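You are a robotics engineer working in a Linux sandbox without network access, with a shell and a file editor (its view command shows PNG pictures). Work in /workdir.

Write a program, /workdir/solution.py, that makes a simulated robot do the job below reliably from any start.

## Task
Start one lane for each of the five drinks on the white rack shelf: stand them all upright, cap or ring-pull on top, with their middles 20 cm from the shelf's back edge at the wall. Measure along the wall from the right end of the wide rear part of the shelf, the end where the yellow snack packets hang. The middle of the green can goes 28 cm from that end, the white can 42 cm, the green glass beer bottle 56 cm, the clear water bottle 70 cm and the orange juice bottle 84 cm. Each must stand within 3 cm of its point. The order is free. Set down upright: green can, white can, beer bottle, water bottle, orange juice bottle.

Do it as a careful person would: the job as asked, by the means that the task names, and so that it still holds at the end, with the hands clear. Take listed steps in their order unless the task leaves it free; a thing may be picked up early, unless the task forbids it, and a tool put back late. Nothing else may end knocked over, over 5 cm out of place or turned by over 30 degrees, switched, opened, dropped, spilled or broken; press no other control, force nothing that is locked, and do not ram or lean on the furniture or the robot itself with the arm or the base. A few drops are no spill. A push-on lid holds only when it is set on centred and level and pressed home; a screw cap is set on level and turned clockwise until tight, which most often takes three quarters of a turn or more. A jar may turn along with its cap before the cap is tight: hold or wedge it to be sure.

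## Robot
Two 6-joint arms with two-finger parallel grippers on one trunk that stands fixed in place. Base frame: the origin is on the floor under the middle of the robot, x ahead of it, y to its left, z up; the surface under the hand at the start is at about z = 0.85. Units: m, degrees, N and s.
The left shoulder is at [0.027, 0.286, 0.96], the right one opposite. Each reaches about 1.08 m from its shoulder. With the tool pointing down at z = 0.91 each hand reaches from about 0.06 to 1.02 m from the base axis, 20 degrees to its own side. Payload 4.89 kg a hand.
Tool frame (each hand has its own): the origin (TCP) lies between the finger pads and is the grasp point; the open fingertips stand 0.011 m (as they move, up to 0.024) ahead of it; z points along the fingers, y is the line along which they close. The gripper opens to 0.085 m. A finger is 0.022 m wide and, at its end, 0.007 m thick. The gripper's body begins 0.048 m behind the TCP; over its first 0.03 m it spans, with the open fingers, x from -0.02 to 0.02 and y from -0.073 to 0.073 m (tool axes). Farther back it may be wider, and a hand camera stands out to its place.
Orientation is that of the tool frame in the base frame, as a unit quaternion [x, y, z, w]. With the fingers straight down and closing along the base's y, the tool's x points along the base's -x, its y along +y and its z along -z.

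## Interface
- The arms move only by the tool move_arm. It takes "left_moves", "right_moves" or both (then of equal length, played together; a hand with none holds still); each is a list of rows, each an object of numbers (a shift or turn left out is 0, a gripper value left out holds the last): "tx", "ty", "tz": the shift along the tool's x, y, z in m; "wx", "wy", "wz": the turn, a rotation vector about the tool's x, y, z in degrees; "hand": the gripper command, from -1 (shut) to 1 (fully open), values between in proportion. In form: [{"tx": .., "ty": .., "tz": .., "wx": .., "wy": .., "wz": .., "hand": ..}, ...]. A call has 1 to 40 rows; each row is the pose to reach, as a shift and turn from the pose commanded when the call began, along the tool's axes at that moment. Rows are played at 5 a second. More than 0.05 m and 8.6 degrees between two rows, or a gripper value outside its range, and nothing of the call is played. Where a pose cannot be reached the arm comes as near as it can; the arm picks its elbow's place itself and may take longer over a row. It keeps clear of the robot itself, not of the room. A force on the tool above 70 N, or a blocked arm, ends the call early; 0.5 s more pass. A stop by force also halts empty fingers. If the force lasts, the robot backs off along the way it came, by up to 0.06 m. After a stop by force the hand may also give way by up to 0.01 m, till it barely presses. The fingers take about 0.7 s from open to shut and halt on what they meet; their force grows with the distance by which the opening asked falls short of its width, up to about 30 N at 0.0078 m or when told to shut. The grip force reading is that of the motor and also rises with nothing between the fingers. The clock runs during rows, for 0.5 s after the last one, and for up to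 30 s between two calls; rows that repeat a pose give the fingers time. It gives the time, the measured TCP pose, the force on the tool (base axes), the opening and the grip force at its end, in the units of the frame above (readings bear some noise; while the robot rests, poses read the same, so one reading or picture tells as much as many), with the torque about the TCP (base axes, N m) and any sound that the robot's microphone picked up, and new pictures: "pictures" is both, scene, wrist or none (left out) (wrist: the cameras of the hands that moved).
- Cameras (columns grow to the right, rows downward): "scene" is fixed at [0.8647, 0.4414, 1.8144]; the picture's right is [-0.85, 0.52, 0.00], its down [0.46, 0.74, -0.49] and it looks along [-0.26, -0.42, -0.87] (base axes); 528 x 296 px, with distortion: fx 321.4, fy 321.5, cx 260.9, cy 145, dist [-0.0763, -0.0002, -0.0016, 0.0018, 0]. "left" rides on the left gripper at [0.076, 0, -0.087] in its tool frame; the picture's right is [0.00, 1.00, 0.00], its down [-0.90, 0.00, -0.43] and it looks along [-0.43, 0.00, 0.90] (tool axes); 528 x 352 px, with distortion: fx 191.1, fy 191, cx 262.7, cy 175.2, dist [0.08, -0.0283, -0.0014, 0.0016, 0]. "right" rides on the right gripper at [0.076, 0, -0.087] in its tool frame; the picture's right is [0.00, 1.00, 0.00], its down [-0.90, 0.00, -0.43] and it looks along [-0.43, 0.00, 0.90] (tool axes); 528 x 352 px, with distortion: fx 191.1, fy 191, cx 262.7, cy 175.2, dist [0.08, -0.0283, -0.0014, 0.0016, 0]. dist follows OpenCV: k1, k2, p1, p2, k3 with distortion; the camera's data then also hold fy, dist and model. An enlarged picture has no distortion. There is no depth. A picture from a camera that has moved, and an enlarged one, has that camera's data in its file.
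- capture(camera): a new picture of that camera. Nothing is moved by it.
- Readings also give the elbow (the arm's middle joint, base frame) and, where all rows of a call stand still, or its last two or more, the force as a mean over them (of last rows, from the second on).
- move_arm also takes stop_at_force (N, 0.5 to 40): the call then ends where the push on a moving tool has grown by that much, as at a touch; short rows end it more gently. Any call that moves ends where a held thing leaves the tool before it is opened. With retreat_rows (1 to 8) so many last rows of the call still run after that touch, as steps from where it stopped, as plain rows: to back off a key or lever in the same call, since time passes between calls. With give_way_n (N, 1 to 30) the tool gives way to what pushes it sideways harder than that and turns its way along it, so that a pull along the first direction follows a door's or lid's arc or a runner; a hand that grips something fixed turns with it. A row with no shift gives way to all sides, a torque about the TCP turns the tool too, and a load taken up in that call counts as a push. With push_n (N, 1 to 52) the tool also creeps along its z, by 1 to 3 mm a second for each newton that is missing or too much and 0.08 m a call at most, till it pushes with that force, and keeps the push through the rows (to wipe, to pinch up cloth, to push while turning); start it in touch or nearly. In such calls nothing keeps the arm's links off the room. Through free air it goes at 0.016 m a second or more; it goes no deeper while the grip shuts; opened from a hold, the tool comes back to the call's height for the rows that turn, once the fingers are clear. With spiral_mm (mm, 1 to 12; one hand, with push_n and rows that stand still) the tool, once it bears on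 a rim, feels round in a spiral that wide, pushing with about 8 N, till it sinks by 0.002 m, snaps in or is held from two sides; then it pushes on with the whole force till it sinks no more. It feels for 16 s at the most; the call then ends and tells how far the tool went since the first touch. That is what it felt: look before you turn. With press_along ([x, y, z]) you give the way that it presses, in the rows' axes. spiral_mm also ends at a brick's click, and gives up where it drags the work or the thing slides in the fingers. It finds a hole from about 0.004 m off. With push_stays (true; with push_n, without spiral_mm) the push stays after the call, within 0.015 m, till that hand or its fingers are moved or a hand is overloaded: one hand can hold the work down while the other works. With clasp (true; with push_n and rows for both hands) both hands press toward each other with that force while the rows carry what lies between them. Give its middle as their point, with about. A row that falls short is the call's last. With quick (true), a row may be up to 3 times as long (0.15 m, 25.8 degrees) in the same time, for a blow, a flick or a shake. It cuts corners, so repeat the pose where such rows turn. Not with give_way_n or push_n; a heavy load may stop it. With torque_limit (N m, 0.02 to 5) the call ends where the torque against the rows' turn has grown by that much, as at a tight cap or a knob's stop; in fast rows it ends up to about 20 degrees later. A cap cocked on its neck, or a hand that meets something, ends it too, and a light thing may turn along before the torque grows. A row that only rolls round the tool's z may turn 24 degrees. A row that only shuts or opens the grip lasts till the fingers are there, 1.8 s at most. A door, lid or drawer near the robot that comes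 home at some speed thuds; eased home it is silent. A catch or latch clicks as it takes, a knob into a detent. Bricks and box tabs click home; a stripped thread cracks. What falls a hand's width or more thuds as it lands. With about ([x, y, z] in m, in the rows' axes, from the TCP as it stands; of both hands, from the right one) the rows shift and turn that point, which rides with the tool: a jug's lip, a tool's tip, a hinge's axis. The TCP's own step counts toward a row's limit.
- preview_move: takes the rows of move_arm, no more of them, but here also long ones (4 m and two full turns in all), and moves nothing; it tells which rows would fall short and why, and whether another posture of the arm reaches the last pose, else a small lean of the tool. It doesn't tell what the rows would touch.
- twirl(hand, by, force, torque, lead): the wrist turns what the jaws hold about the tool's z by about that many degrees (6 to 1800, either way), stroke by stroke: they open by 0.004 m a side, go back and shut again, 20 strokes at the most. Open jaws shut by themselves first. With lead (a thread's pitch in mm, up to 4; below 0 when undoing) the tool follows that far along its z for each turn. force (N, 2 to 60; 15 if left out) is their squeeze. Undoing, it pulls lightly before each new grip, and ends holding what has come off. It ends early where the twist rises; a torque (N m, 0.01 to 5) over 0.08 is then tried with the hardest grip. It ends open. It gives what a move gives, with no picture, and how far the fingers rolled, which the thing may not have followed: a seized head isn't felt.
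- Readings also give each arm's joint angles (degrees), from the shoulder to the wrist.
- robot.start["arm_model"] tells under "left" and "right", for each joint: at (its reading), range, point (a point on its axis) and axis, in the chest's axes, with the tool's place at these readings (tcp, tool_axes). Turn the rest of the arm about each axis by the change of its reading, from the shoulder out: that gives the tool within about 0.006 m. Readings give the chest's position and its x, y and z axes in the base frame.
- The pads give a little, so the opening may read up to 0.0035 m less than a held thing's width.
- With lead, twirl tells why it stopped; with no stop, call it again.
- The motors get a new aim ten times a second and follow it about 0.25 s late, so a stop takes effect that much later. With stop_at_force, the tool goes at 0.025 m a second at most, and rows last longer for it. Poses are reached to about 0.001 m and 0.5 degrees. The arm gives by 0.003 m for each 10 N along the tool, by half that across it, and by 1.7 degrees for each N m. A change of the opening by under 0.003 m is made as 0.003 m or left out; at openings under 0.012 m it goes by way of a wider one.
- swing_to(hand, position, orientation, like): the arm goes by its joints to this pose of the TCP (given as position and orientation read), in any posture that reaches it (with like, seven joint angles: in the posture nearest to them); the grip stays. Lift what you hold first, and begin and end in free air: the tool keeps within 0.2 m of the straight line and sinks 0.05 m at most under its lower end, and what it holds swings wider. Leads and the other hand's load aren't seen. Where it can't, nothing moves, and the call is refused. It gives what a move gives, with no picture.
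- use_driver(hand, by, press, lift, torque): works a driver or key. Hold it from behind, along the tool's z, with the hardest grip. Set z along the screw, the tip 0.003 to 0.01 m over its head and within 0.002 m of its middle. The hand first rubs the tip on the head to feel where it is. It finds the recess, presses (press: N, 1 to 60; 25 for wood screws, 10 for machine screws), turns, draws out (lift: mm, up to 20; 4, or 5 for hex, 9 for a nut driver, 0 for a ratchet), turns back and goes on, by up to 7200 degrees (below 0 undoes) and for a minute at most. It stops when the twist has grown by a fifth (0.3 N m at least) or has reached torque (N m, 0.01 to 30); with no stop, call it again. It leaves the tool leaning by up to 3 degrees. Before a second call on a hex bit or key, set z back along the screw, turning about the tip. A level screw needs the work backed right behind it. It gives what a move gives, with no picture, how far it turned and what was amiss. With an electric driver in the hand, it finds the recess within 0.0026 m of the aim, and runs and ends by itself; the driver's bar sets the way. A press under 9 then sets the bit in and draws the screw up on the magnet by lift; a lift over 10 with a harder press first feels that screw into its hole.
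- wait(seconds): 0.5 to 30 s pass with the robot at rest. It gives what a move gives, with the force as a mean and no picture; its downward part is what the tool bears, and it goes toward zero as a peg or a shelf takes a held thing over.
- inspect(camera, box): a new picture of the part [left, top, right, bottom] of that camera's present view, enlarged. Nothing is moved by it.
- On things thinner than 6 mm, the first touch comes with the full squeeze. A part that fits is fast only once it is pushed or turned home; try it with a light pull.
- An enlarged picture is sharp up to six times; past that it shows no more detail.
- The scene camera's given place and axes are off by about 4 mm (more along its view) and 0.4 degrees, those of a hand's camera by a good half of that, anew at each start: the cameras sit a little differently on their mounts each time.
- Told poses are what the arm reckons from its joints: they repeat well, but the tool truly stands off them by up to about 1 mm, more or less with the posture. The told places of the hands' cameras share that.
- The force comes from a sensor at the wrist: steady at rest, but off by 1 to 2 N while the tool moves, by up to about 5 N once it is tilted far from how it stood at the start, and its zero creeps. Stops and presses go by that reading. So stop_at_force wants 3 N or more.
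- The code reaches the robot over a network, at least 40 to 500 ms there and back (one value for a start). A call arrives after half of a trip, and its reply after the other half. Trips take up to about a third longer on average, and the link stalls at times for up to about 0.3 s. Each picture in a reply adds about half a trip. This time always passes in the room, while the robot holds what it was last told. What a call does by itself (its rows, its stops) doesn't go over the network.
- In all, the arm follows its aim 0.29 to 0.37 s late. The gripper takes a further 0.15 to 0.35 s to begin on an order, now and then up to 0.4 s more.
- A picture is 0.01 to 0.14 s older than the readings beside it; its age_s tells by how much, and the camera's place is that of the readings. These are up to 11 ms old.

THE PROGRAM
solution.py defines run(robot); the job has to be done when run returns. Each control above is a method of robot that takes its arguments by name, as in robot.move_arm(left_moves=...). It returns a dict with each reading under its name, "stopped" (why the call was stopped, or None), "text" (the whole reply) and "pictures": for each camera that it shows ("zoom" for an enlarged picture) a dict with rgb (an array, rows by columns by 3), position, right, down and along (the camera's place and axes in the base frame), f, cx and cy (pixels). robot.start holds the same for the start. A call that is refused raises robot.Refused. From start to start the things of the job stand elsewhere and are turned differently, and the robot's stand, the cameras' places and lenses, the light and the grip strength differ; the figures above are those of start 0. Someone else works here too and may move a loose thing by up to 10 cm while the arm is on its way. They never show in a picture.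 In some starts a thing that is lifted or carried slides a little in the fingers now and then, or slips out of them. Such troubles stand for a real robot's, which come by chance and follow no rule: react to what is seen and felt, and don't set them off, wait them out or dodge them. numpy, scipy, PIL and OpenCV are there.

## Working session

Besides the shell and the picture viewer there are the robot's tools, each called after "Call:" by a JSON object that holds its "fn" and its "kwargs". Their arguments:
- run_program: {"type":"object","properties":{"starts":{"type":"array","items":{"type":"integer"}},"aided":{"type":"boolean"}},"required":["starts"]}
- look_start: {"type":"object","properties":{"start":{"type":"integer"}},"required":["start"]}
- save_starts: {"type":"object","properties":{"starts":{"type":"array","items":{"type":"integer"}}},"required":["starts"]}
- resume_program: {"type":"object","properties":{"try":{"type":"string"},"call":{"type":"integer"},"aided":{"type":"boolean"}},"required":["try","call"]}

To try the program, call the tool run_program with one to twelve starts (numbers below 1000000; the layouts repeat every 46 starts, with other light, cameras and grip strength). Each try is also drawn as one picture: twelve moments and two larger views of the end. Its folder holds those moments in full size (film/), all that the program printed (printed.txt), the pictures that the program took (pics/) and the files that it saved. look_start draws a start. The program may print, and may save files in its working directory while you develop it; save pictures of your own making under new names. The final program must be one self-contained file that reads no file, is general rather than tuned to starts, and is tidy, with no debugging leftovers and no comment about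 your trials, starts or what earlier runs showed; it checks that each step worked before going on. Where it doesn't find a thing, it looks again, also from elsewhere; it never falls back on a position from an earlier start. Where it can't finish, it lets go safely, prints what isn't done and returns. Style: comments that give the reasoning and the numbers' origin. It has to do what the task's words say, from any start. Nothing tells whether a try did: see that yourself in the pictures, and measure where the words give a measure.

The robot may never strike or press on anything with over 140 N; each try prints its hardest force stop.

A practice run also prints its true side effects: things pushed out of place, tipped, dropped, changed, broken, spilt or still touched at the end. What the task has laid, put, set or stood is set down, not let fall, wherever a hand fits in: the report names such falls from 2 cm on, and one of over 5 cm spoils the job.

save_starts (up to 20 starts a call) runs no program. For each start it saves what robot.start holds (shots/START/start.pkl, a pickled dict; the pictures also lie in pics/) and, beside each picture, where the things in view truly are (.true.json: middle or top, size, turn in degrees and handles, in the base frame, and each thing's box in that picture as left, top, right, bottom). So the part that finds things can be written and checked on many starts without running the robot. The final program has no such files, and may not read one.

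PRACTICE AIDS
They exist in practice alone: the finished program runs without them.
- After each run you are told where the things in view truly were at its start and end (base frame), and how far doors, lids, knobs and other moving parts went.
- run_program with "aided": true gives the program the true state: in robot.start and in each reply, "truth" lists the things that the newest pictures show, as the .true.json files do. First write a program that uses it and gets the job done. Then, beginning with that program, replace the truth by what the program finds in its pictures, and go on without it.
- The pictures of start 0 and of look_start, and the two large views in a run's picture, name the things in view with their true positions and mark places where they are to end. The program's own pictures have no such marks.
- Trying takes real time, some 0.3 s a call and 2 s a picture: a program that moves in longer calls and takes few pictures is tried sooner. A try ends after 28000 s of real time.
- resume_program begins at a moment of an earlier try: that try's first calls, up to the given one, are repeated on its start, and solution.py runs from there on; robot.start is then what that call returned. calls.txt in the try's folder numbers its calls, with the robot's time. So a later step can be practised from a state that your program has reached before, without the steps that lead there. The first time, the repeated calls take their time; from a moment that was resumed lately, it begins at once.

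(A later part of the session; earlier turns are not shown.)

View /tmp/z.png

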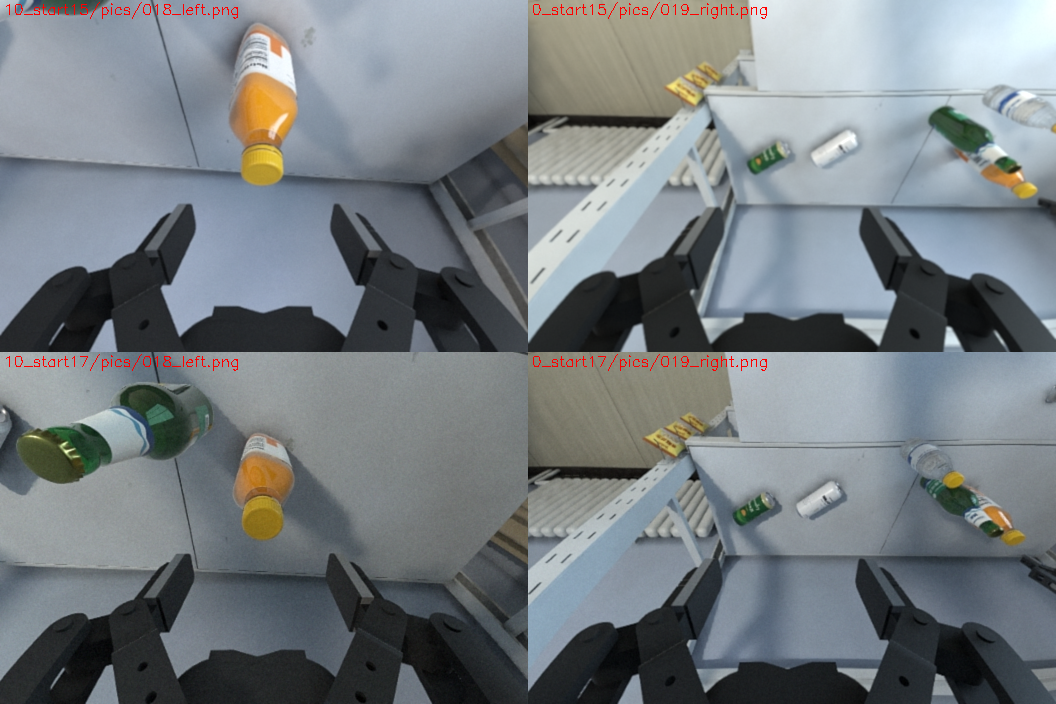

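```bash
cd /workdir/dev && cat mk.sh && cat ed.py && wc parts/* && cat parts/a_head.py parts/b_see.py
```

```text
#!/bin/sh
cd /workdir/dev/parts; cat a_head.py b_see.py c_arm.py d_job.py "$@" > /workdir/solution.py; python3 -c "import ast;ast.parse(open('/workdir/solution.py').read())"
def sub(f,*pairs):
    f='/workdir/dev/parts/'+f+'.py';s=open(f).read()
    for a,b in zip(pairs[::2],pairs[1::2]):
        assert s.count(a)==1,(s.count(a),a)
        s=s.replace(a,b)
    open(f,'w').write(s)
def between(f,a,b,new):
    f='/workdir/dev/parts/'+f+'.py';s=open(f).read()
    assert s.count(a)==1,(s.count(a),a)
    i=s.index(a);j=s.index(b,i+1) if b else len(s)
    open(f,'w').write(s[:i]+new+s[j:])
  188  1098  8244 parts/a_head.py
  374  2536 21267 parts/b_see.py
  286  1993 15654 parts/c_arm.py
  285  1686 14183 parts/d_job.py
  105   275  5780 parts/x_job.py
   17    60   788 parts/y_probe.py
   37   130  1990 parts/z_debug.py
 1292  7778 67906 total
"""Stand five drinks upright in a row on the rack shelf, each at the head of its lane.

The hand cameras find the shelf's outline and the drinks by laying known shapes over their
pictures. A lying drink is taken round the middle and stood up on the open part of the shelf;
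a standing one is taken at the top, where it hangs straight by itself, and carried low to its
lane. Each move is planned against the arms' reach and everything around, and after each the
whole shelf is surveyed anew, so a drink that was shifted or lost is found and taken again.

Units are metres and radians, in the robot's base frame. A pose is a 4 x 4 matrix. The place
of a drink is [x, y, z, heading, tilt]: its middle, and its axis (foot to cap) leaning by
tilt from the vertical toward the compass direction heading.
"""
from collections import namedtuple
from dataclasses import dataclass
from itertools import product

import cv2
import numpy as np
from scipy.optimize import least_squares
from scipy.sparse.csgraph import dijkstra
from scipy.spatial.distance import cdist
from scipy.spatial.transform import Rotation, Slerp

# ---------------------------------------------------------------- the job and its things

SHELF_Z = 0.85          # from the robot's description
LANE_DEPTH = 0.20       # from the task: the row's distance from the back edge
CARRY_HEIGHT = 0.02     # clears the 14 mm bottle opener, and a drop from here does no harm
UPRIGHT, LYING, UPSIDE_DOWN = 0.0, np.pi / 2, np.pi
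UP = np.array([0.0, 0.0, 1.0])


@dataclass(eq=False)
class Drink:
    """Heights run from the foot. Shapes and colours are read off enlarged side views."""
    name: str
    lane: float             # from the task: distance from the shelf's right end
    profile: tuple          # (height, radius) along the outline
    bands: tuple            # (from height, to height, colour)
    top_grip: float         # where it is held standing: the pads stay above the shoulder
    body_grip: float        # where it is held lying: just above its centre of mass
    stripe: tuple = None    # (height, colour) of the print that tells a can's top from its foot
    place: np.ndarray = None

    @property
    def height(self):
        return self.profile[-1][0]

    @property
    def radius(self):
        return max(r for _, r in self.profile)

    def radius_at(self, heights):
        return np.interp(heights, *np.transpose(self.profile))

    def resting(self, x, y, heading, tilt, lift=0.0):
        """Places at which the lowest point is `lift` above the shelf."""
        z = SHELF_Z + lift + self.height / 2 * np.abs(np.cos(tilt)) + self.radius * np.abs(np.sin(tilt))
        return np.stack(np.broadcast_arrays(x, y, z, heading, tilt), axis=-1)

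    def balls(self, places):
        """Centres and radii of a chain of balls that fills the drink at these places."""
        heights = np.linspace(0.02, self.height - 0.01, 12)
        offsets = (heights - self.height / 2)[:, None] * axis_of(places)[..., None, :]
        return places[..., None, :3] + offsets, self.radius_at(heights) + 0.003


def make_drinks():
    # A can's bare foot, its lowest 8 mm, mirrors the shelf and hardly shows.
    can = ((.008, .033), (.153, .033), (.164, .027), (.167, .027))
    beer = ((0, .033), (.006, .0365), (.14, .0365), (.165, .033), (.195, .0195), (.245, .0135),
            (.269, .0135), (.271, .0155), (.276, .0145))
    water = ((0, .028), (.008, .032), (.135, .032), (.16, .025), (.185, .014), (.196, .013),
             (.198, .016), (.216, .016))
    # The juice bottle is a rounded square, 37 mm to its faces and 44 mm to its corners.
    juice = ((0, .036), (.01, .04), (.15, .04), (.175, .032), (.205, .019), (.216, .017),
             (.218, .0205), (.236, .0205))
    # Bottles come first: once they stand in the row, the low sweep that rights a can has room.
    return [
        Drink("orange juice bottle", 0.84, juice,
              ((.005, .038, "orange"), (.14, .195, "orange"), (.22, .236, "yellow")), .227, .105),
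        Drink("water bottle", 0.70, water,
              ((.09, .18, "white"), (.2, .216, "yellow")), .208, .095),
        Drink("beer bottle", 0.56, beer,
              ((.005, .1, "green"), (.1, .19, "green"), (.215, .243, "white"), (.25, .276, "olive")),
              .252, .115),
        Drink("white can", 0.42, can, ((.01, .16, "white"),), .141, .088, (.113, "black")),
        Drink("green can", 0.28, can,
              ((.01, .08, "green"), (.08, .148, "green")), .141, .088, (.156, "gold")),
    ]


class Trouble(Exception):
    """A step didn't work out; the job looks again and goes on from what it sees."""


# ---------------------------------------------------------------- geometry

def unit(vectors):
    return vectors / np.maximum(np.linalg.norm(vectors, axis=-1, keepdims=True), 1e-9)


def dot(a, b):
    return np.einsum("...i,...i->...", a, b)


def wrap(angle):
    return (angle + np.pi) % (2 * np.pi) - np.pi


def make_pose(position, rotation):
    pose = np.zeros(np.shape(position)[:-1] + (4, 4))
    pose[..., :3, :3], pose[..., :3, 3], pose[..., 3, 3] = rotation, position, 1.0
    return pose


def pose_of(places):
    """The frame of a drink: origin at its middle, z toward its cap, y level."""
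    return make_pose(places[..., :3], Rotation.from_euler("ZY", places[..., 3:]).as_matrix())


def axis_of(places):
    heading, tilt = places[..., 3], places[..., 4]
    return np.stack([np.sin(tilt) * np.cos(heading), np.sin(tilt) * np.sin(heading), np.cos(tilt)], -1)


def shifted(pose, shifts):
    return make_pose(pose[:3, 3] + shifts, pose[:3, :3])


def backed_off(pose, distances):
    """The tool's pose drawn back along its fingers."""
    return pose @ make_pose(np.multiply.outer(distances, -UP), np.eye(3))


def grid(*axes):
    return np.stack(np.meshgrid(*axes, indexing="ij"), -1).reshape(-1, len(axes))


class Shelf:
    """The shelf's own measure: `out` from the back edge, `along` the wall from the right end.

    The rack's sizes were measured in calibrated pictures. Where it stands is found anew.
    """
    LENGTH, REAR_DEPTH, JOINT = 1.467, 0.52, 0.735
    DEPTH, FRONT_FROM, FRONT_TO = 0.78, 0.155, 1.395

    def __init__(self, x, y, yaw):
        self.corner = np.array([x, y])
        self.axes = np.array([[-np.cos(yaw), -np.sin(yaw)], [-np.sin(yaw), np.cos(yaw)]])

    def to_base(self, out_along):
        return self.corner + np.asarray(out_along) @ self.axes

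    def measure(self, points):
        return np.moveaxis((points[..., :2] - self.corner) @ self.axes.T, -1, 0)

    def goal(self, drink):
        """The board ends 35 mm short of the outer face of its end posts, and 10 mm short of the
        wall. Aiming between the two puts a drink within 3 cm whichever one measures from."""
        return self.to_base([LANE_DEPTH - 0.005, drink.lane - 0.02])

    def in_lane(self, drink):
        """The limits are what the 3 cm leave round that aim, less the few mm that sight is off."""
        if drink.place is None or drink.place[4] != UPRIGHT:
            return False
        return np.linalg.norm(self.axes @ (drink.place[:2] - self.goal(drink)) / [0.015, 0.008]) <= 1

    def open_spots(self, near):
        """Points in front of the row, where a drink could fall over safely; the nearest first."""
        spots = self.to_base(grid(np.arange(0.36, 0.55, 0.06), np.arange(0.3, 1.2, 0.06)))
        return spots[np.argsort(np.linalg.norm(spots - near, axis=1))]

    def inset(self, points):
        """How far the points are inside the shelf's outline."""
        out, along = self.measure(points)
        rear = np.minimum.reduce([out, self.REAR_DEPTH - out, along, self.LENGTH - along])
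        front = np.minimum.reduce([out, self.DEPTH - out, along - self.FRONT_FROM, self.FRONT_TO - along])
        return np.maximum(rear, front)

    def rack_distance(self, points):
        """Distance from the wall, with a 5 cm beam higher up, and the posts and rails at both ends."""
        out, along = self.measure(points)
        to_end = np.minimum(along, self.LENGTH - along) - 0.005
        ends = np.hypot(np.maximum(to_end, 0), np.maximum(out - self.REAR_DEPTH - 0.04, 0))
        return np.minimum(out - 0.05 * (points[..., 2] > SHELF_Z + 0.12), ends)


# ---------------------------------------------------------------- seeing

# Hue range (degrees) and the saturations from "barely" to "fully", with the shelf taken as white.
COLOURS = {"green": (85, 175, .08, .2), "olive": (52, 150, .12, .28), "orange": (12, 38, .2, .45),
           "yellow": (39, 64, .35, .6), "gold": (40, 72, .1, .2)}
# Half of the open gripper's outline in its own camera, as slopes (right, down) off the optical axis.
OWN_HAND = np.array([(0, .62), (.28, .62), (.39, .7), (.43, .53), (.33, .33), (.32, .1), (.46, .1),
                     (.7, .31), (.86, .38), (1.1, .4), (1.45, .6), (1.38, .98), (0, 1.0)])


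def ramp(values, none, full):
    return np.clip((values - none) / (full - none), 0, 1)


def soften(jump, half=0.15):
    """An edge's strength from 0 to 1, so that the faint outline of white on white still counts."""
    return jump / (jump + half)


def facing(across, along):
    """How well a drink's wall shows to a camera that far across and along its axis, from 0 to 1."""
    return ramp(across / np.hypot(across, along), 0.15, 0.6)


def in_parts(function, rows):
    """function(rows), worked off in parts that fit the memory."""
    return np.concatenate([function(part) for part in np.array_split(rows, len(rows) // 2000 + 1)])


def askew(position, axes, error):
    """A camera's true place and axes, given its shift and turn along its own axes."""
    return position + error[:3] @ axes, Rotation.from_rotvec(error[3:]).as_matrix() @ axes


class View:
    """One picture with its camera: what colour, and what edge, is seen at a point in space."""

    def __init__(self, picture, camera, mounting, arms):
        self.camera = camera
        axes = np.array([picture["right"], picture["down"], picture["along"]])
        self.position, self.axes = askew(np.array(picture["position"]), axes, mounting)
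        self.focal = np.array([picture["f"], picture.get("fy", picture["f"])])
        self.centre = np.array([picture["cx"], picture["cy"]])
        self.distortion = [float(k) for k in picture.get("dist", np.zeros(5))]
        rgb = cv2.GaussianBlur(np.float32(picture["rgb"]), (0, 0), 0.7)     # against the grain

        # `depth` is how far each pixel sees before an arm is in the way.
        self.depth = np.full(rgb.shape[:2], 9.0, np.float32)
        for arm in arms:
            if arm.name != camera:
                _, centres, radii = arm.forward(arm.joints[None])
                self.depth = self.hidden_by(centres[0], radii + 0.006)
        for side in (-1, 1):
            rays = np.c_[OWN_HAND * [side, 1], np.ones(len(OWN_HAND))] @ self.axes
            cv2.fillPoly(self.depth, [np.int32(self.pixels(self.position + rays))], 0)

        # Most of what lies ahead of the robot at the shelf's height is the shelf: that is white.
        spots = self.pixels(grid(np.linspace(0.3, 1.0, 30), np.linspace(-0.5, 0.8, 40), [SHELF_Z]))
        shown = self.read(rgb, spots)[self.read(self.depth, spots) > 5]
        self.rgb = rgb / (np.median(shown if len(shown) > 10 else rgb.reshape(-1, 3), axis=0) + 1)
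        hue, saturation, value = cv2.split(cv2.cvtColor(self.rgb, cv2.COLOR_RGB2HSV))
        self.colours = {name: ramp(np.minimum(hue - low, high - hue), -2, 2) * ramp(saturation, some, full)
                        for name, (low, high, some, full) in COLOURS.items()}
        self.colours["white"] = ramp(saturation, 0.3, 0.15) * ramp(value, 0.3, 0.7)
        self.colours["black"] = 1 - value

    def pixels(self, points):
        """Where points show, by OpenCV's lens model; those behind or far aside land outside."""
        x, y, z = np.moveaxis(np.float32(points - self.position) @ np.float32(self.axes.T), -1, 0)
        x, y = x / np.maximum(z, 0.01), y / np.maximum(z, 0.01)
        k1, k2, p1, p2, k3 = self.distortion
        r2 = np.minimum(x * x + y * y, 3)
        gain = 1 + r2 * (k1 + r2 * (k2 + r2 * k3))
        slopes = np.stack([x * gain + 2 * p1 * x * y + p2 * (r2 + 2 * x * x),
                           y * gain + 2 * p2 * x * y + p1 * (r2 + 2 * y * y)], -1)
        pixels = slopes * np.float32(self.focal) + np.float32(self.centre)
        pixels[(z < 0.01) | (r2 >= 3)] = -9999
        return pixels

    @staticmethod
    def read(image, pixels):
        """The image's values at the pixels; 0 outside of it."""
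        flat = pixels.reshape(1, -1, 2)
        # OpenCV takes at most 32767 points in a row.
        parts = [cv2.remap(image, flat[:, i:i + 32000], None, cv2.INTER_LINEAR)[0]
                 for i in range(0, flat.shape[1], 32000)]
        return np.concatenate(parts).reshape(pixels.shape[:-1] + image.shape[2:])

    def hidden_by(self, centres, radii):
        """`depth` with these balls in the way as well."""
        rays = centres - self.position
        distances = np.linalg.norm(rays, axis=1)
        across = unit(np.cross(rays, self.axes[1]))
        angles = np.linspace(0, 2 * np.pi, 12, endpoint=False)[:, None, None]
        rims = self.pixels(centres + radii[:, None] * (np.cos(angles) * across
                                                       + np.sin(angles) * unit(np.cross(rays, across))))
        depth = np.full_like(self.depth, 9.0)
        for i in np.argsort(-distances):
            rim = rims[:, i][rims[:, i, 0] > -9999]
            if len(rim) > 2:
                cv2.fillConvexPoly(depth, np.int32(rim.round()), distances[i])
        return np.minimum(depth, self.depth)

    def shows(self, pixels, distances, depth):
        inside = ((pixels > 1) & (pixels < np.array(depth.shape[::-1]) - 2)).all(axis=-1)
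        return inside & (self.read(depth, pixels.round()) > distances)

    def trust(self, places):
        """This view's weight among others: a camera's error grows with the distance."""
        return np.clip(0.5 / np.linalg.norm(places[..., :3] - self.position, axis=-1), 0.5, 3)

    def edge(self, points, normals, reach, depth):
< truncated lines 323-328 >
...er) - self.read(self.rgb, outer), axis=-1)
        return jump, self.shows(inner, distances, depth) & self.shows(outer, distances, depth)


class Sighting:
    """Compares a drink's shape and colours, at many trial places at once, with a set of views."""
    # Of the points that `outline` gives: one side, the other, the foot and the top.
    OUTLINE_PARTS = slice(0, 24, 2), slice(1, 24, 2), slice(24, 30), slice(30, 36)

    def __init__(self, drink, views, others):
        self.drink, self.views = drink, views
        self.others = [other for other in others if other is not drink and other.place is not None]
        self.depths = [view.depth for view in views]
        if self.others:
            balls = [np.concatenate(part) for part in zip(*(other.balls(other.place) for other in self.others))]
            self.depths = [view.hidden_by(*balls) for view in views]

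    def surface(self, view, places):
        """A function from (height, radius, angle from the side that faces the camera) to points
        on the drink, and the camera's own height and radius in those terms."""
        axis = axis_of(places)
        foot = places[:, :3] - self.drink.height / 2 * axis
        height = dot(view.position - foot, axis)[:, None]
        toward = view.position - foot - height * axis
        frame = np.stack([axis, unit(toward), np.cross(axis, unit(toward))], axis=1)

        def point(h, r, angle):
            local = np.stack(np.broadcast_arrays(h, r * np.cos(angle), r * np.sin(angle)), -1)
            return foot[:, None] + local @ frame

        return point, height, np.linalg.norm(toward, axis=1, keepdims=True) + 1e-6

    def outline(self, view, places):
        """Points on the drink's outline as this camera sees it, their normals, and which exist."""
        drink = self.drink
        point, eye_height, eye_radius = self.surface(view, places)
        h = np.repeat(np.r_[np.linspace(0.012, drink.height - 0.03, 10), drink.height - np.array([0.016, 0.003])], 2)
        r = drink.radius_at(h)
        slope = (drink.radius_at(h + 0.002) - drink.radius_at(h - 0.002)) / 0.004
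        # The sides: where the line of sight just grazes the wall.
        grazing = (r + slope * (eye_height - h)) / eye_radius
        angle = np.arccos(np.clip(grazing, -1, 1)) * np.resize([1, -1], len(h))
        points, outward = [point(h, r, angle)], [point(h - slope, r + 1, angle)]
        # The ends: the arcs of the profile that stick out farthest in the picture.
        h, r = np.vstack([drink.profile, np.multiply(drink.profile, [1, -1])]).T
        middle = np.arctan2(drink.height / 2 - eye_height, eye_radius)
        sight = middle + wrap(np.arctan2(h - eye_height, eye_radius - r) - middle)
        arc = np.linspace(-1, 1, 6)
        for sign in (-1, 1):
            j = np.argmax(sign * sight, axis=1)[:, None]
            rise = np.take_along_axis(sight, j, axis=1)
            points.append(point(h[j], r[j], arc))
            outward.append(point(h[j] + sign * np.cos(rise), r[j] + sign * np.sin(rise), arc))
        points = np.concatenate(points, axis=1)
        normals, rays = np.concatenate(outward, axis=1) - points, unit(points - view.position)
        exist = np.c_[np.abs(grazing) < 0.95, np.ones((len(places), 2 * len(arc)), bool)]
        return points, unit(normals - dot(normals, rays)[..., None] * rays), exist

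    def band(self, view, depth, places, low, high, colour):
        """Of nine points on a band of the drink, the shares that show its colour and that show."""
        point, eye_height, eye_radius = self.surface(view, places)
        h, angle = grid(np.linspace(low, high, 7)[1::2], [-0.7, 0, 0.7]).T
        if high == self.drink.height:
            points, weight = point(h, 0.5 * self.drink.radius_at(h), angle), 1.0    # a cap shows all round
        else:
            points, weight = point(h, self.drink.radius_at(h), angle), facing(eye_radius, eye_height - h)
        pixels = view.pixels(points)
        shown = weight * view.shows(pixels, np.linalg.norm(points - view.position, axis=-1), depth)
        return (shown * view.read(view.colours[colour], pixels)).mean(axis=1), shown.mean(axis=1)

    def match(self, places, reach):
        """How well the drink matches the pictures at each place, from 0 to 1.

        Both sides, both ends and every band of colour must be there, hence the geometric means.
        """
        edges = bands = 0
        for view, depth in zip(self.views, self.depths):
            trust = view.trust(places)
            points, normals, exist = self.outline(view, places)
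            jump, shown = view.edge(points, normals, reach, depth)
            shown &= exist
            edges += trust * [((soften(jump) * shown)[:, part].mean(axis=1), shown[:, part].mean(axis=1))
                              for part in self.OUTLINE_PARTS]
            bands += trust * [self.band(view, depth, places, *band) for band in self.drink.bands]
        # The small extra terms make what is hardly seen count as a poor match.
        edge, colour = (np.exp(np.log(0.05 + 0.95 * (sums[:, 0] + 0.03) / (sums[:, 1] + 0.1)).mean(axis=0))
                        for sums in (edges, bands))
        return edge * colour

    def fit(self, places, reach):
        """How exactly the outline lies on the pictures' edges. Unlike the match, this is led by
        the strongest edges and isn't pulled aside by a part that happens not to show."""
        total = 0
        for view, depth in zip(self.views, self.depths):
            points, normals, exist = self.outline(view, places)
            jump, shown = view.edge(points, normals, reach, depth)
            total += view.trust(places[0]) ** 2 * soften(jump, half=0.5) @ (shown & exist).all(axis=0)
        return total

    def stripe(self, place):
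        """How much more of the stripe's colour shows at its height than 14 mm above and below."""
        height, colour = self.drink.stripe
        h, angle = grid(height + np.array([-0.014, -0.003, 0.003, 0.014]), np.linspace(-1.1, 1.1, 15)).T
        total, weight = np.zeros(4), 1.0
        for view, depth in zip(self.views, self.depths):
            point, eye_height, eye_radius = self.surface(view, place[None])
            points = point(h, self.drink.radius_at(h), angle).reshape(4, -1, 3)
            pixels = view.pixels(points)
            shown = view.shows(pixels, np.linalg.norm(points - view.position, axis=-1), depth).all(axis=0)
            shown = shown * view.trust(place) * facing(eye_radius, eye_height - height)[0]
            total += view.read(view.colours[colour], pixels) @ shown
            weight += shown.sum()
        return (total[1:3].max() - total[::3].max()) / weight

    @staticmethod
    def climb(place, score, steps):
        """The place with the best score nearby, reached by ever smaller steps over the shelf."""
        for step in steps:
            turns = [0, -10 * step, 10 * step] if place[4] == LYING else [0]
            moves = grid([0, -step, step], [0, -step, step], [0], turns, [0])
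            for _ in range(4):
                best = score(place + moves, step).argmax()
                place = place + moves[best]
                if best == 0:
                    break
        return place

    def refine(self, place):
        """The exact place near a rough one, and its match."""
        place = self.climb(place, self.fit, (0.004, 0.002, 0.001))
        match = self.match(place[None], 0.003)[0]
        if self.drink.stripe:
            # Shading and small print give up to 0.03, the stripe itself 0.1 or more.
            match *= 0.4 + 0.6 * ramp(self.stripe(place), 0.02, 0.12)
        return place, match

    def search(self, shelf, within=None):
        """The best place and its match: anywhere on the shelf, or shifted by less than `within`."""
        drink = self.drink
        spots = shelf.to_base(grid(np.arange(0.02, shelf.DEPTH, 0.02), np.arange(0.02, shelf.LENGTH, 0.02)))
        spots = spots[shelf.inset(spots) > 0]
        tilts = UPRIGHT, LYING
        if within:
            spots, tilts = spots[np.linalg.norm(spots - drink.place[:2], axis=1) < within], drink.place[4:]
        rough = [] if drink.place is None else [drink.place]
        for tilt in tilts:
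            headings = np.radians(np.arange(0, 360, 15) if tilt == LYING else [0])
            places = drink.resting(spots[:, :1], spots[:, 1:], headings, tilt).reshape(-1, 5)
            places = places[self.worth_a_look(places)]
            matches = in_parts(lambda part: self.match(part, 0.012), places)
            for _ in range(4):
                best = places[matches.argmax()]
                rough.append(self.climb(best, self.match, (0.008, 0.004)))
                matches[(np.linalg.norm(places[:, :2] - best[:2], axis=1) < 0.03)
                        & (np.abs(axis_of(places) @ axis_of(best)) > 0.9)] = 0
        if drink.stripe:
            # Turned end for end, a can has the same outline but for its unseen foot.
            rough += [drink.resting(*(place[:3] + drink.profile[0][0] * axis_of(place))[:2],
                                    place[3] + np.pi, UPSIDE_DOWN - place[4]) for place in rough]
        return max(map(self.refine, rough), key=lambda pair: pair[1] * (shelf.inset(pair[0]) > 0))

    def worth_a_look(self, places):
        """The indices of the likeliest places, by a quick test: a drink doesn't stand inside
        another one, and the pictures are not blank along its axis."""
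        points = places[:, None, :3] + np.multiply.outer(axis_of(places), [-.4, 0, .4]).swapaxes(1, 2) * self.drink.height
        busy, seen = 0, 0.1
        for view, depth in zip(self.views, self.depths):
            pixels = view.pixels(points)
            shown = view.shows(pixels, np.linalg.norm(points - view.position, axis=-1), depth)
            spread = cv2.morphologyEx(view.rgb, cv2.MORPH_GRADIENT, np.ones((25, 25))).max(axis=2)
            busy = busy + (shown * ramp(view.read(spread, pixels), 0.1, 0.6)).sum(axis=1)
            seen = seen + shown.sum(axis=1)
        busy = busy / (seen + 1)
        for other in self.others:
            centres, radii = other.balls(other.place)
            busy[ball_gap(points, 0.0, centres, radii) < 0.005] = -1
        return np.flatnonzero(busy >= 0) if len(places) < 5000 else np.argsort(-busy)[:len(places) // 4]


class ShelfFinder:
    """Finds where the shelf stands, and from its straight edges how the cameras sit askew."""
    # (out, along) from and to. The back edge and the right end are what the task measures from;
    # the other edges, and last the dark joint between the rear boards, make the fit sure and exact.
    LINES = np.array([((0, .1), (0, Shelf.LENGTH - .1)),
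                      ((.05, 0), (.45, 0)),
                      ((.05, Shelf.LENGTH), (.45, Shelf.LENGTH)),
                      ((Shelf.DEPTH, Shelf.FRONT_FROM), (Shelf.DEPTH, Shelf.FRONT_TO)),
                      ((.54, Shelf.FRONT_FROM), (.77, Shelf.FRONT_FROM)),
                      ((.54, Shelf.FRONT_TO), (.77, Shelf.FRONT_TO)),
                      ((.03, Shelf.JOINT), (.48, Shelf.JOINT))])
    ACROSS = unit(LINES[:, 1] - LINES[:, 0])[:, ::-1]

    def __init__(self, views):
        self.views = views

    def match(self, stands, reach):
        """For each stand (x, y, yaw), the mean strength of the edges along the shelf's outline."""
        marks = np.linspace(self.LINES[:-1, 0], self.LINES[:-1, 1], 16, axis=1)
        shelves = [Shelf(*stand) for stand in stands]
        points = np.insert([shelf.to_base(marks) for shelf in shelves], 2, SHELF_Z, axis=-1)
        normals = np.insert([self.ACROSS[:-1, None] @ shelf.axes for shelf in shelves], 2, 0, axis=-1)
        jump, shown = np.swapaxes([view.edge(points, normals, reach, view.depth) for view in self.views], 0, 1)
        return ((soften(jump) * shown).sum(axis=(0, 3)) / (shown.sum(axis=(0, 3)) + 2)).mean(axis=1)

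    def rough_stand(self):
        # Any stand from which the arms can work at the row lies within this range.
        stands = grid(np.arange(0.85, 1.25, 0.015), np.arange(-0.8, -0.25, 0.015), np.arange(-0.2, 0.21, 0.025))
        for step in (0.012, 0.005):
            matches = in_parts(lambda part: self.match(part, step), stands)
            near = np.linspace(-step, step, 7)
            best = stands[matches.argmax()]
            stands = best + grid(near, near, 1.5 * near)
        return best, matches.max()

    def sightings(self, shelf):
        """(view, line number, point) where a quarter of a line shows clearly, to the millimetre."""
        offsets = np.linspace(-0.02, 0.02, 41)
        for view, (number, line) in product(self.views, enumerate(self.LINES)):
            for marks in np.linspace(*line, 48).reshape(4, 12, 2):
                points = np.insert(shelf.to_base(marks + offsets[:, None, None] * self.ACROSS[number]), 2, SHELF_Z, -1)
                pixels = view.pixels(points)
                if not view.shows(pixels, np.linalg.norm(points - view.position, axis=-1), view.depth).all():
                    continue
                light = view.read(view.rgb, pixels).mean(axis=-1)
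                before, here, after = light[:-6], light[3:-3], light[6:]
                change = (before + after) / 2 - here if number == len(self.LINES) - 1 else np.abs(after - before)
                change = np.median(change, axis=1)
                if change.max() > 0.02 and 0 < change.argmax() < len(change) - 1:
                    yield view, number, points[3 + change.argmax()].mean(axis=0)

    def find(self):
        """The shelf and each camera's mounting error, or None if the outline isn't seen."""
        stand, match = self.rough_stand()
        sightings = list(self.sightings(Shelf(*stand)))
        # Plain surfaces match about 0.15, true edges about 0.7.
        if match < 0.45 or not {0, 1} <= {number for _, number, _ in sightings}:
            return None
        # The robot's description gives the mounting errors as about 2 mm and a quarter of a degree.
        usual = np.repeat([0.002, np.radians(0.25)], 3)

        def unpack(values):
            return Shelf(*stand + 0.01 * values[:3]), {"left": usual * values[3:9], "right": usual * values[9:]}

        def misses(values):
            shelf, errors = unpack(values)
            in_pixels = []
            for view, number, point in sightings:
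                position, axes = askew(view.position, view.axes, errors[view.camera])
                ray = (point - view.position) @ view.axes.T @ axes
                spot = shelf.measure(position + ray * (SHELF_Z - position[2]) / ray[2])
                in_pixels.append((spot - self.LINES[number, 0]) @ self.ACROSS[number] * view.focal[0] / np.linalg.norm(ray))
            # Half a pixel is the scatter of an edge; the root of a logarithm tames false ones.
            return np.r_[np.sign(in_pixels) * np.sqrt(4 * np.log1p(np.square(in_pixels))), values[3:]]

        return unpack(least_squares(misses, np.zeros(15)).x)
```

```bash
cd /workdir/dev && cat parts/c_arm.py
```

```text
# ---------------------------------------------------------------- the arms

class Arm:
    """Kinematics and outer shape of one arm; the left is the mirror image of the right."""
    # Link lengths, from the joint axes in robot.start["arm_model"].
    UPPER, FORE, OFFSET, WRIST, TOOL = 0.425, 0.392, 0.134, 0.100, 0.242
    # Balls (x, y, z, radius in the tool frame) round the open fingers, their knuckles and the camera.
    HAND = np.array([(0, side * y, z, r) for side in (-1, 1) for y, z, r in
                     ((.044, .006, .012), (.047, -.015, .014), (.053, -.04, .022), (.051, -.07, .024))]
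                    + [(.082, 0, -.1, .025), (.055, 0, -.11, .015)])

    def __init__(self, name, start):
        model = start["arm_model"][name]
        self.name = name
        self.side = 1 if name == "right" else -1
        self.base = np.add(model["point"][0], start["chest position"])
        # The third of the seven listed joints is a placeholder that never moves.
        self.limits = np.radians(np.delete(model["range"], 2, axis=0))
        self.read(start)

    def read(self, reply):
        turn = Rotation.from_quat(reply[self.name + "_orientation"])
        self.pose = make_pose(reply[self.name + "_position"], turn.as_matrix())
        self.joints = np.radians(np.delete(reply[self.name + "_joint angles"], 2))
        self.width = reply[self.name + "_grip_width"]
        self.load = -reply[self.name + "_force"][2]

    def bearing(self, point):
        """The compass direction in which the arm points when its hand is over the point."""
        x, y = np.moveaxis(point[..., :2] - self.base[:2], -1, 0)
        return np.arctan2(y, x) - self.side * np.arcsin(self.OFFSET / np.maximum(np.hypot(x, y), self.OFFSET))

    def _plane(self, bearing):
        ahead = np.stack([np.cos(bearing), np.sin(bearing), 0 * bearing], -1)
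        return ahead, self.side * np.cross(UP, ahead)

    def forward(self, joints):
        """For rows of joint angles: the tool's poses, and centres and radii of balls round the arm."""
        ahead, inward = self._plane(self.side * joints[:, 0])
        _, shoulder, bend, nod, swing, roll = joints.T[..., None]
        elbow = self.base + self.UPPER * (np.sin(shoulder) * ahead + np.cos(shoulder) * UP)
        wrist = elbow + self.FORE * (np.sin(shoulder + bend) * ahead + np.cos(shoulder + bend) * UP)
        pitch = shoulder + bend - nod
        link = np.cos(pitch) * ahead - np.sin(pitch) * UP
        centre = wrist + self.OFFSET * inward + self.WRIST * link
        z = np.cos(swing) * inward - np.sin(swing) * (np.sin(pitch) * ahead + np.cos(pitch) * UP)
        x = -np.cos(roll) * link - self.side * np.sin(roll) * np.cross(z, link)
        poses = make_pose(centre + self.TOOL * z, np.stack([x, np.cross(z, x), z], -1))
        # Upper arm, elbow, forearm, two wrist housings and the gripper's body, sized from pictures.
        tubes = ((self.base + .138 * inward, elbow + .138 * inward, .065, 8),
                 (elbow, elbow + .1 * inward, .068, 3),
                 (elbow, wrist, .048, 11),
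                 (wrist - .015 * inward, wrist + .1 * inward, .046, 4),
                 (centre - .12 * link, centre - .03 * link, .046, 4),
                 (centre - .02 * z, centre + .152 * z, .044, 7))
        hand = poses[:, None, :3, 3] + np.einsum("nij,kj->nki", poses[:, :3, :3], self.HAND[:, :3])
        centres = np.concatenate([np.linspace(a, b, n, axis=1) for a, b, _, n in tubes] + [hand], axis=1)
        radii = np.concatenate([np.full(n, r) for _, _, r, n in tubes] + [self.HAND[:, 3]])
        return poses, centres, radii

    UPPER_BALLS, END_BALLS = slice(0, 8), slice(26, None)

    def inverse(self, poses):
        """Joint angles for rows of poses, elbow up and wrist as at the start."""
        x, z = poses[:, :3, 0], poses[:, :3, 2]
        centre = poses[:, :3, 3] - self.TOOL * z
        bearing = self.bearing(centre)
        ahead, inward = self._plane(bearing)
        swing = np.arccos(np.clip(dot(z, inward), -1, 1))
        pitch = np.arctan2(-dot(z, ahead), -z[:, 2])
        link = np.cos(pitch)[:, None] * ahead - np.sin(pitch)[:, None] * UP
        wrist = centre - self.WRIST * link - self.base
        out, up = dot(wrist, ahead), wrist[:, 2]
        # A pose out of reach comes back with a straight elbow, which `comfortable` rejects.
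        bend = np.arccos(np.clip((out ** 2 + up ** 2 - self.UPPER ** 2 - self.FORE ** 2)
                                 / (2 * self.UPPER * self.FORE), -1, 1))
        shoulder = np.arctan2(out, up) - np.arctan2(self.FORE * np.sin(bend),
                                                    self.UPPER + self.FORE * np.cos(bend))
        roll = np.arctan2(-self.side * dot(x, np.cross(z, link)), -dot(x, link))
        return np.stack([self.side * bearing, shoulder, bend, shoulder + bend - pitch, swing, roll], -1)

    def comfortable(self, joints):
        """Inside the joints' ranges, and off the straight elbow and wrist where the arm lurches."""
        spare = np.radians(4)
        inside = (joints > self.limits[:, 0] + spare) & (joints < self.limits[:, 1] - spare)
        return inside.all(axis=1) & (joints[:, 2] > np.radians(18)) & (np.sin(joints[:, 4]) > 0.35)


# ---------------------------------------------------------------- planning

STAND_OFF = 0.085       # this far back along the fingers, the open hand is 3 cm clear of the drink
ROOMY, TIGHT = 0.025, 0.01      # gaps to keep; the tight one is still twice the error of sight

Plan = namedtuple("Plan", "drink arm grip start end gap")


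def first(plans):
    return next(filter(None, plans), None)


def ball_gap(centres, radii, other_centres, other_radii):
    """For each row of centres, the least gap between its balls and the other, fixed balls."""
    gaps = (cdist(centres.reshape(-1, 3), other_centres) - other_radii).min(axis=1)
    return (gaps.reshape(len(centres), -1) - radii).min(axis=1)


def find_way(start, end, low, high, scale, room, gap):
    """A dense list of states from start to end on which room(states) keeps the gap, or None.

    If the straight line is blocked, the shortest way through random states between low and
    high is taken. `scale` turns each coordinate into the metres of motion that it causes.
    """
    ends = np.array([start, end])
    room_at_ends = np.maximum(room(ends), -0.03) - 0.002

    def free(states):
        # An end may itself be a tight spot; the gap asked for grows with the distance from it.
        wanted = (room_at_ends + 0.15 * cdist(states * scale, ends * scale)).min(axis=1)
        return room(states) >= np.minimum(wanted, gap)

    def line(a, b):
        return np.linspace(a, b, int(np.linalg.norm((b - a) * scale) / 0.01) + 2)

    if free(line(start, end)).all():
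        return line(start, end)
    nodes = np.random.default_rng(0).uniform(low, high, (400, len(start)))
    nodes = np.vstack([ends, nodes[free(nodes)][:150]])
    # Long hops cost a little extra: they are the ones most likely to be blocked.
    costs = cdist(nodes * scale, nodes * scale) ** 1.3
    cleared = set()
    for _ in range(120):
        before = dijkstra(costs, indices=1, return_predecessors=True)[1]
        if before[0] < 0:
            break
        hops = [(0, before[0])]
        while hops[-1][1] != 1:
            hops.append((hops[-1][1], before[hops[-1][1]]))
        for a, b in hops:
            if (a, b) not in cleared and not free(line(nodes[a], nodes[b])).all():
                costs[a, b] = costs[b, a] = 0
                break
            cleared.add((a, b))
        else:
            return np.vstack([line(nodes[a], nodes[b]) for a, b in hops])
    return None


def make_grip(drink, height, pitch, camera_side):
    """The tool's pose in the drink's frame.

    With the drink upright the fingers point along its heading and `pitch` degrees down.
    camera_side is -1 with the camera under the hand, 1 with it on top.
    """
    pitch = np.radians(pitch)
    z = np.array([np.cos(pitch), 0, -np.sin(pitch)])
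    x = camera_side * np.array([np.sin(pitch), 0, np.cos(pitch)])
    back = 0.0
    if height == drink.body_grip:
        # The palm's edge (48 mm behind the TCP, 20 mm aside) stays 5 mm off the drink's wall.
        back = drink.radius + 0.005 - (0.048 * np.cos(pitch) - 0.02 * abs(np.sin(pitch)))
    return make_pose([-back, 0, height - drink.height / 2], np.stack([x, np.cross(z, x), z], -1))


def grips(drink, tilt):
    """(cost, grip) for the ways to hold the drink while it goes from its present tilt to this one."""
    if drink.place[4] == tilt == UPRIGHT:
        # Leaning the hand 30 degrees outward gives the reach that the row needs.
        return [(cost, make_grip(drink, drink.top_grip, pitch, side))
                for cost, pitch in ((0.0, 60), (0.3, 45), (0.3, 80)) for side in (-1, 1)]
    # Slanting down by 25 degrees, the wrist clears the shelf while the drink stands, and the pads
    # still reach its widest part. On the drink's own side the camera has room up to 15 degrees.
    holds = {UPRIGHT: [(25, -1)], LYING: [(25, -1), (-25, 1), (15, 1), (-15, -1)], UPSIDE_DOWN: [(-25, 1)]}
    return [(0.0, make_grip(drink, drink.body_grip, pitch, side))
            for pitch, side in holds[tilt if drink.place[4] == LYING else drink.place[4]]]


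class Planner:
    """Finds grips and ways that the arms can reach and that touch nothing."""
    # The camera mast between the shoulders, measured in the scene pictures.
    MAST = np.linspace([-0.09, 0, 0.8], [-0.09, 0, 1.6], 12), np.linspace(0.04, 0.10, 12)

    def __init__(self, arms, drinks, shelf):
        self.arms, self.drinks, self.shelf = arms, drinks, shelf

    def obstacles(self, arm, but=None):
        balls = [self.MAST] + [d.balls(d.place) for d in self.drinks if d is not but and d.place is not None]
        for other in self.arms:
            if other is not arm:
                _, centres, radii = other.forward(other.joints[None])
                balls.append((centres[0], radii + 0.02))
        return [np.concatenate(part) for part in zip(*balls)]

    def room(self, arm, joints, but=None):
        """The least gap round the arm for rows of joint angles; -1 where it can't be."""
        _, centres, radii = arm.forward(joints)
        end, upper = arm.END_BALLS, arm.UPPER_BALLS
        own = np.linalg.norm(centres[:, end, None] - centres[:, None, upper], axis=-1)
        gaps = [ball_gap(centres, radii, *self.obstacles(arm, but)),
                (self.shelf.rack_distance(centres) - radii).min(axis=1),
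                (own - radii[end, None] - radii[upper]).min(axis=(1, 2)),
                # The shelf's height is known well, so half the gap is enough there.
                2 * (centres[..., 2] - radii - SHELF_Z).min(axis=1)]
        return np.where(arm.comfortable(joints), np.min(gaps, axis=0), -1.0)

    def reach(self, arm, pose, gap):
        """Tool poses that bring the empty hand to the pose, or None."""
        start, end = arm.joints, arm.inverse(pose[None])[0]
        spread = np.array([0.4, 0.6, 0.5, 0.6, 0.3, 0.2])
        way = find_way(start, end, np.minimum(start, end) - spread, np.maximum(start, end) + spread,
                       np.array([0.7, 0.7, 0.5, 0.25, 0.25, 0.1]), lambda q: self.room(arm, q), gap)
        return None if way is None else arm.forward(way)[0]

    def carry(self, plan):
        """Tool poses that take the held drink to its end, low over the shelf, or None."""
        drink, arm = plan.drink, plan.arm

        def room(states):
            places = drink.resting(*states.T, lift=CARRY_HEIGHT)
            centres, radii = drink.balls(places)
            return np.min([self.room(arm, arm.inverse(pose_of(places) @ plan.grip), drink),
                           ball_gap(centres, radii, *self.obstacles(arm, drink)),
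                           (self.shelf.rack_distance(centres) - radii).min(axis=1),
                           self.shelf.inset(places) - 0.02], axis=0)

        start, end = np.delete(plan.start, 2), np.delete(plan.end, 2)
        spread = np.array([0.2, 0.25, 0.4, 0.0])
        way = find_way(start, end, np.minimum(start, end) - spread, np.maximum(start, end) + spread,
                       np.array([1, 1, 0.15, 0.2]), room, plan.gap)
        if way is None:
            return None
        poses = pose_of(drink.resting(*way.T, lift=CARRY_HEIGHT)) @ plan.grip
        # A jump in the joints means that the wrist would have to roll through its stop.
        return poses if np.abs(np.diff(arm.inverse(poses), axis=0)).max() < 0.5 else None

    def stances(self, drink, arm, grip, place, gap):
        """(cost, place) for each heading at which the open hand can go in to the place and out."""
        bearing = arm.bearing(place)
        turns = np.radians(np.arange(-165, 166, 15))
        if place is drink.place and place[4] == LYING:
            turns = wrap(place[3:4] - bearing)
        places = drink.resting(place[0], place[1], bearing + turns, place[4])
        poses = backed_off((pose_of(places) @ grip)[:, None], np.linspace(0, STAND_OFF, 5))
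        joints = arm.inverse(poses.reshape(-1, 4, 4))
        rooms = self.room(arm, joints, drink).reshape(len(places), -1).min(axis=1)
        _, _, bend, _, swing, roll = joints[::5].T
        # Best is a wrist near the middle of its travel, a bent elbow and 5 cm of room.
        costs = (0.3 * np.abs(roll) + np.abs(np.cos(swing)) + 2 * np.maximum(0.8 - bend, 0)
                 + 40 * np.maximum(0.05 - rooms, 0))
        return [(cost, place) for cost, place, room in zip(costs, places, rooms) if room >= gap]

    def plan(self, drink, spot, tilt, gap):
        """The best way to bring the drink to rest at the spot with this tilt, or None."""
        target = drink.resting(*spot, 0.0, tilt)
        if ball_gap(*drink.balls(target[None]), *self.obstacles(None, drink))[0] < gap:
            return None
        options = []
        for arm, (cost, grip) in product(self.arms, grips(drink, tilt)):
            starts = self.stances(drink, arm, grip, drink.place, gap)
            ends = self.stances(drink, arm, grip, target, gap) if starts else []
            pairs = [(cost + a + b + 0.2 * abs(start[3] - end[3]), Plan(drink, arm, grip, start, end, gap))
                     for (a, start), (b, end) in product(starts, ends)]
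            options += sorted(pairs, key=lambda pair: pair[0])[:2]
        for _, plan in sorted(options, key=lambda pair: pair[0])[:6]:
            ready = backed_off(pose_of(plan.start) @ plan.grip, STAND_OFF)
            if self.carry(plan) is not None and self.reach(plan.arm, ready, gap) is not None:
                return plan
        return None

    def step_forward(self, drinks):
        """A plan that takes an upright drink to its lane, or gives another a quarter turn nearby."""
        for gap, drink in product((ROOMY, TIGHT), drinks):
            spots, tilt = [self.shelf.goal(drink)], UPRIGHT
            if drink.place[4] != UPRIGHT:
                spots, tilt = self.shelf.open_spots(drink.place[:2])[:20], drink.place[4] - LYING
            plan = first(self.plan(drink, spot, tilt, gap) for spot in spots)
            if plan:
                return plan
        return None

    def step_aside(self, drink):
        """A plan that takes the drink, as it stands or lies, to a spot with room all round."""
        spots = self.shelf.open_spots(self.shelf.goal(drink))
        taken = np.concatenate([d.balls(d.place)[0][:, :2] for d in self.drinks if d.place is not None])
        spots = spots[cdist(spots, taken).min(axis=1) > 0.15]
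        return first(self.plan(drink, spot, drink.place[4], TIGHT) for spot in spots[:20:2])
```

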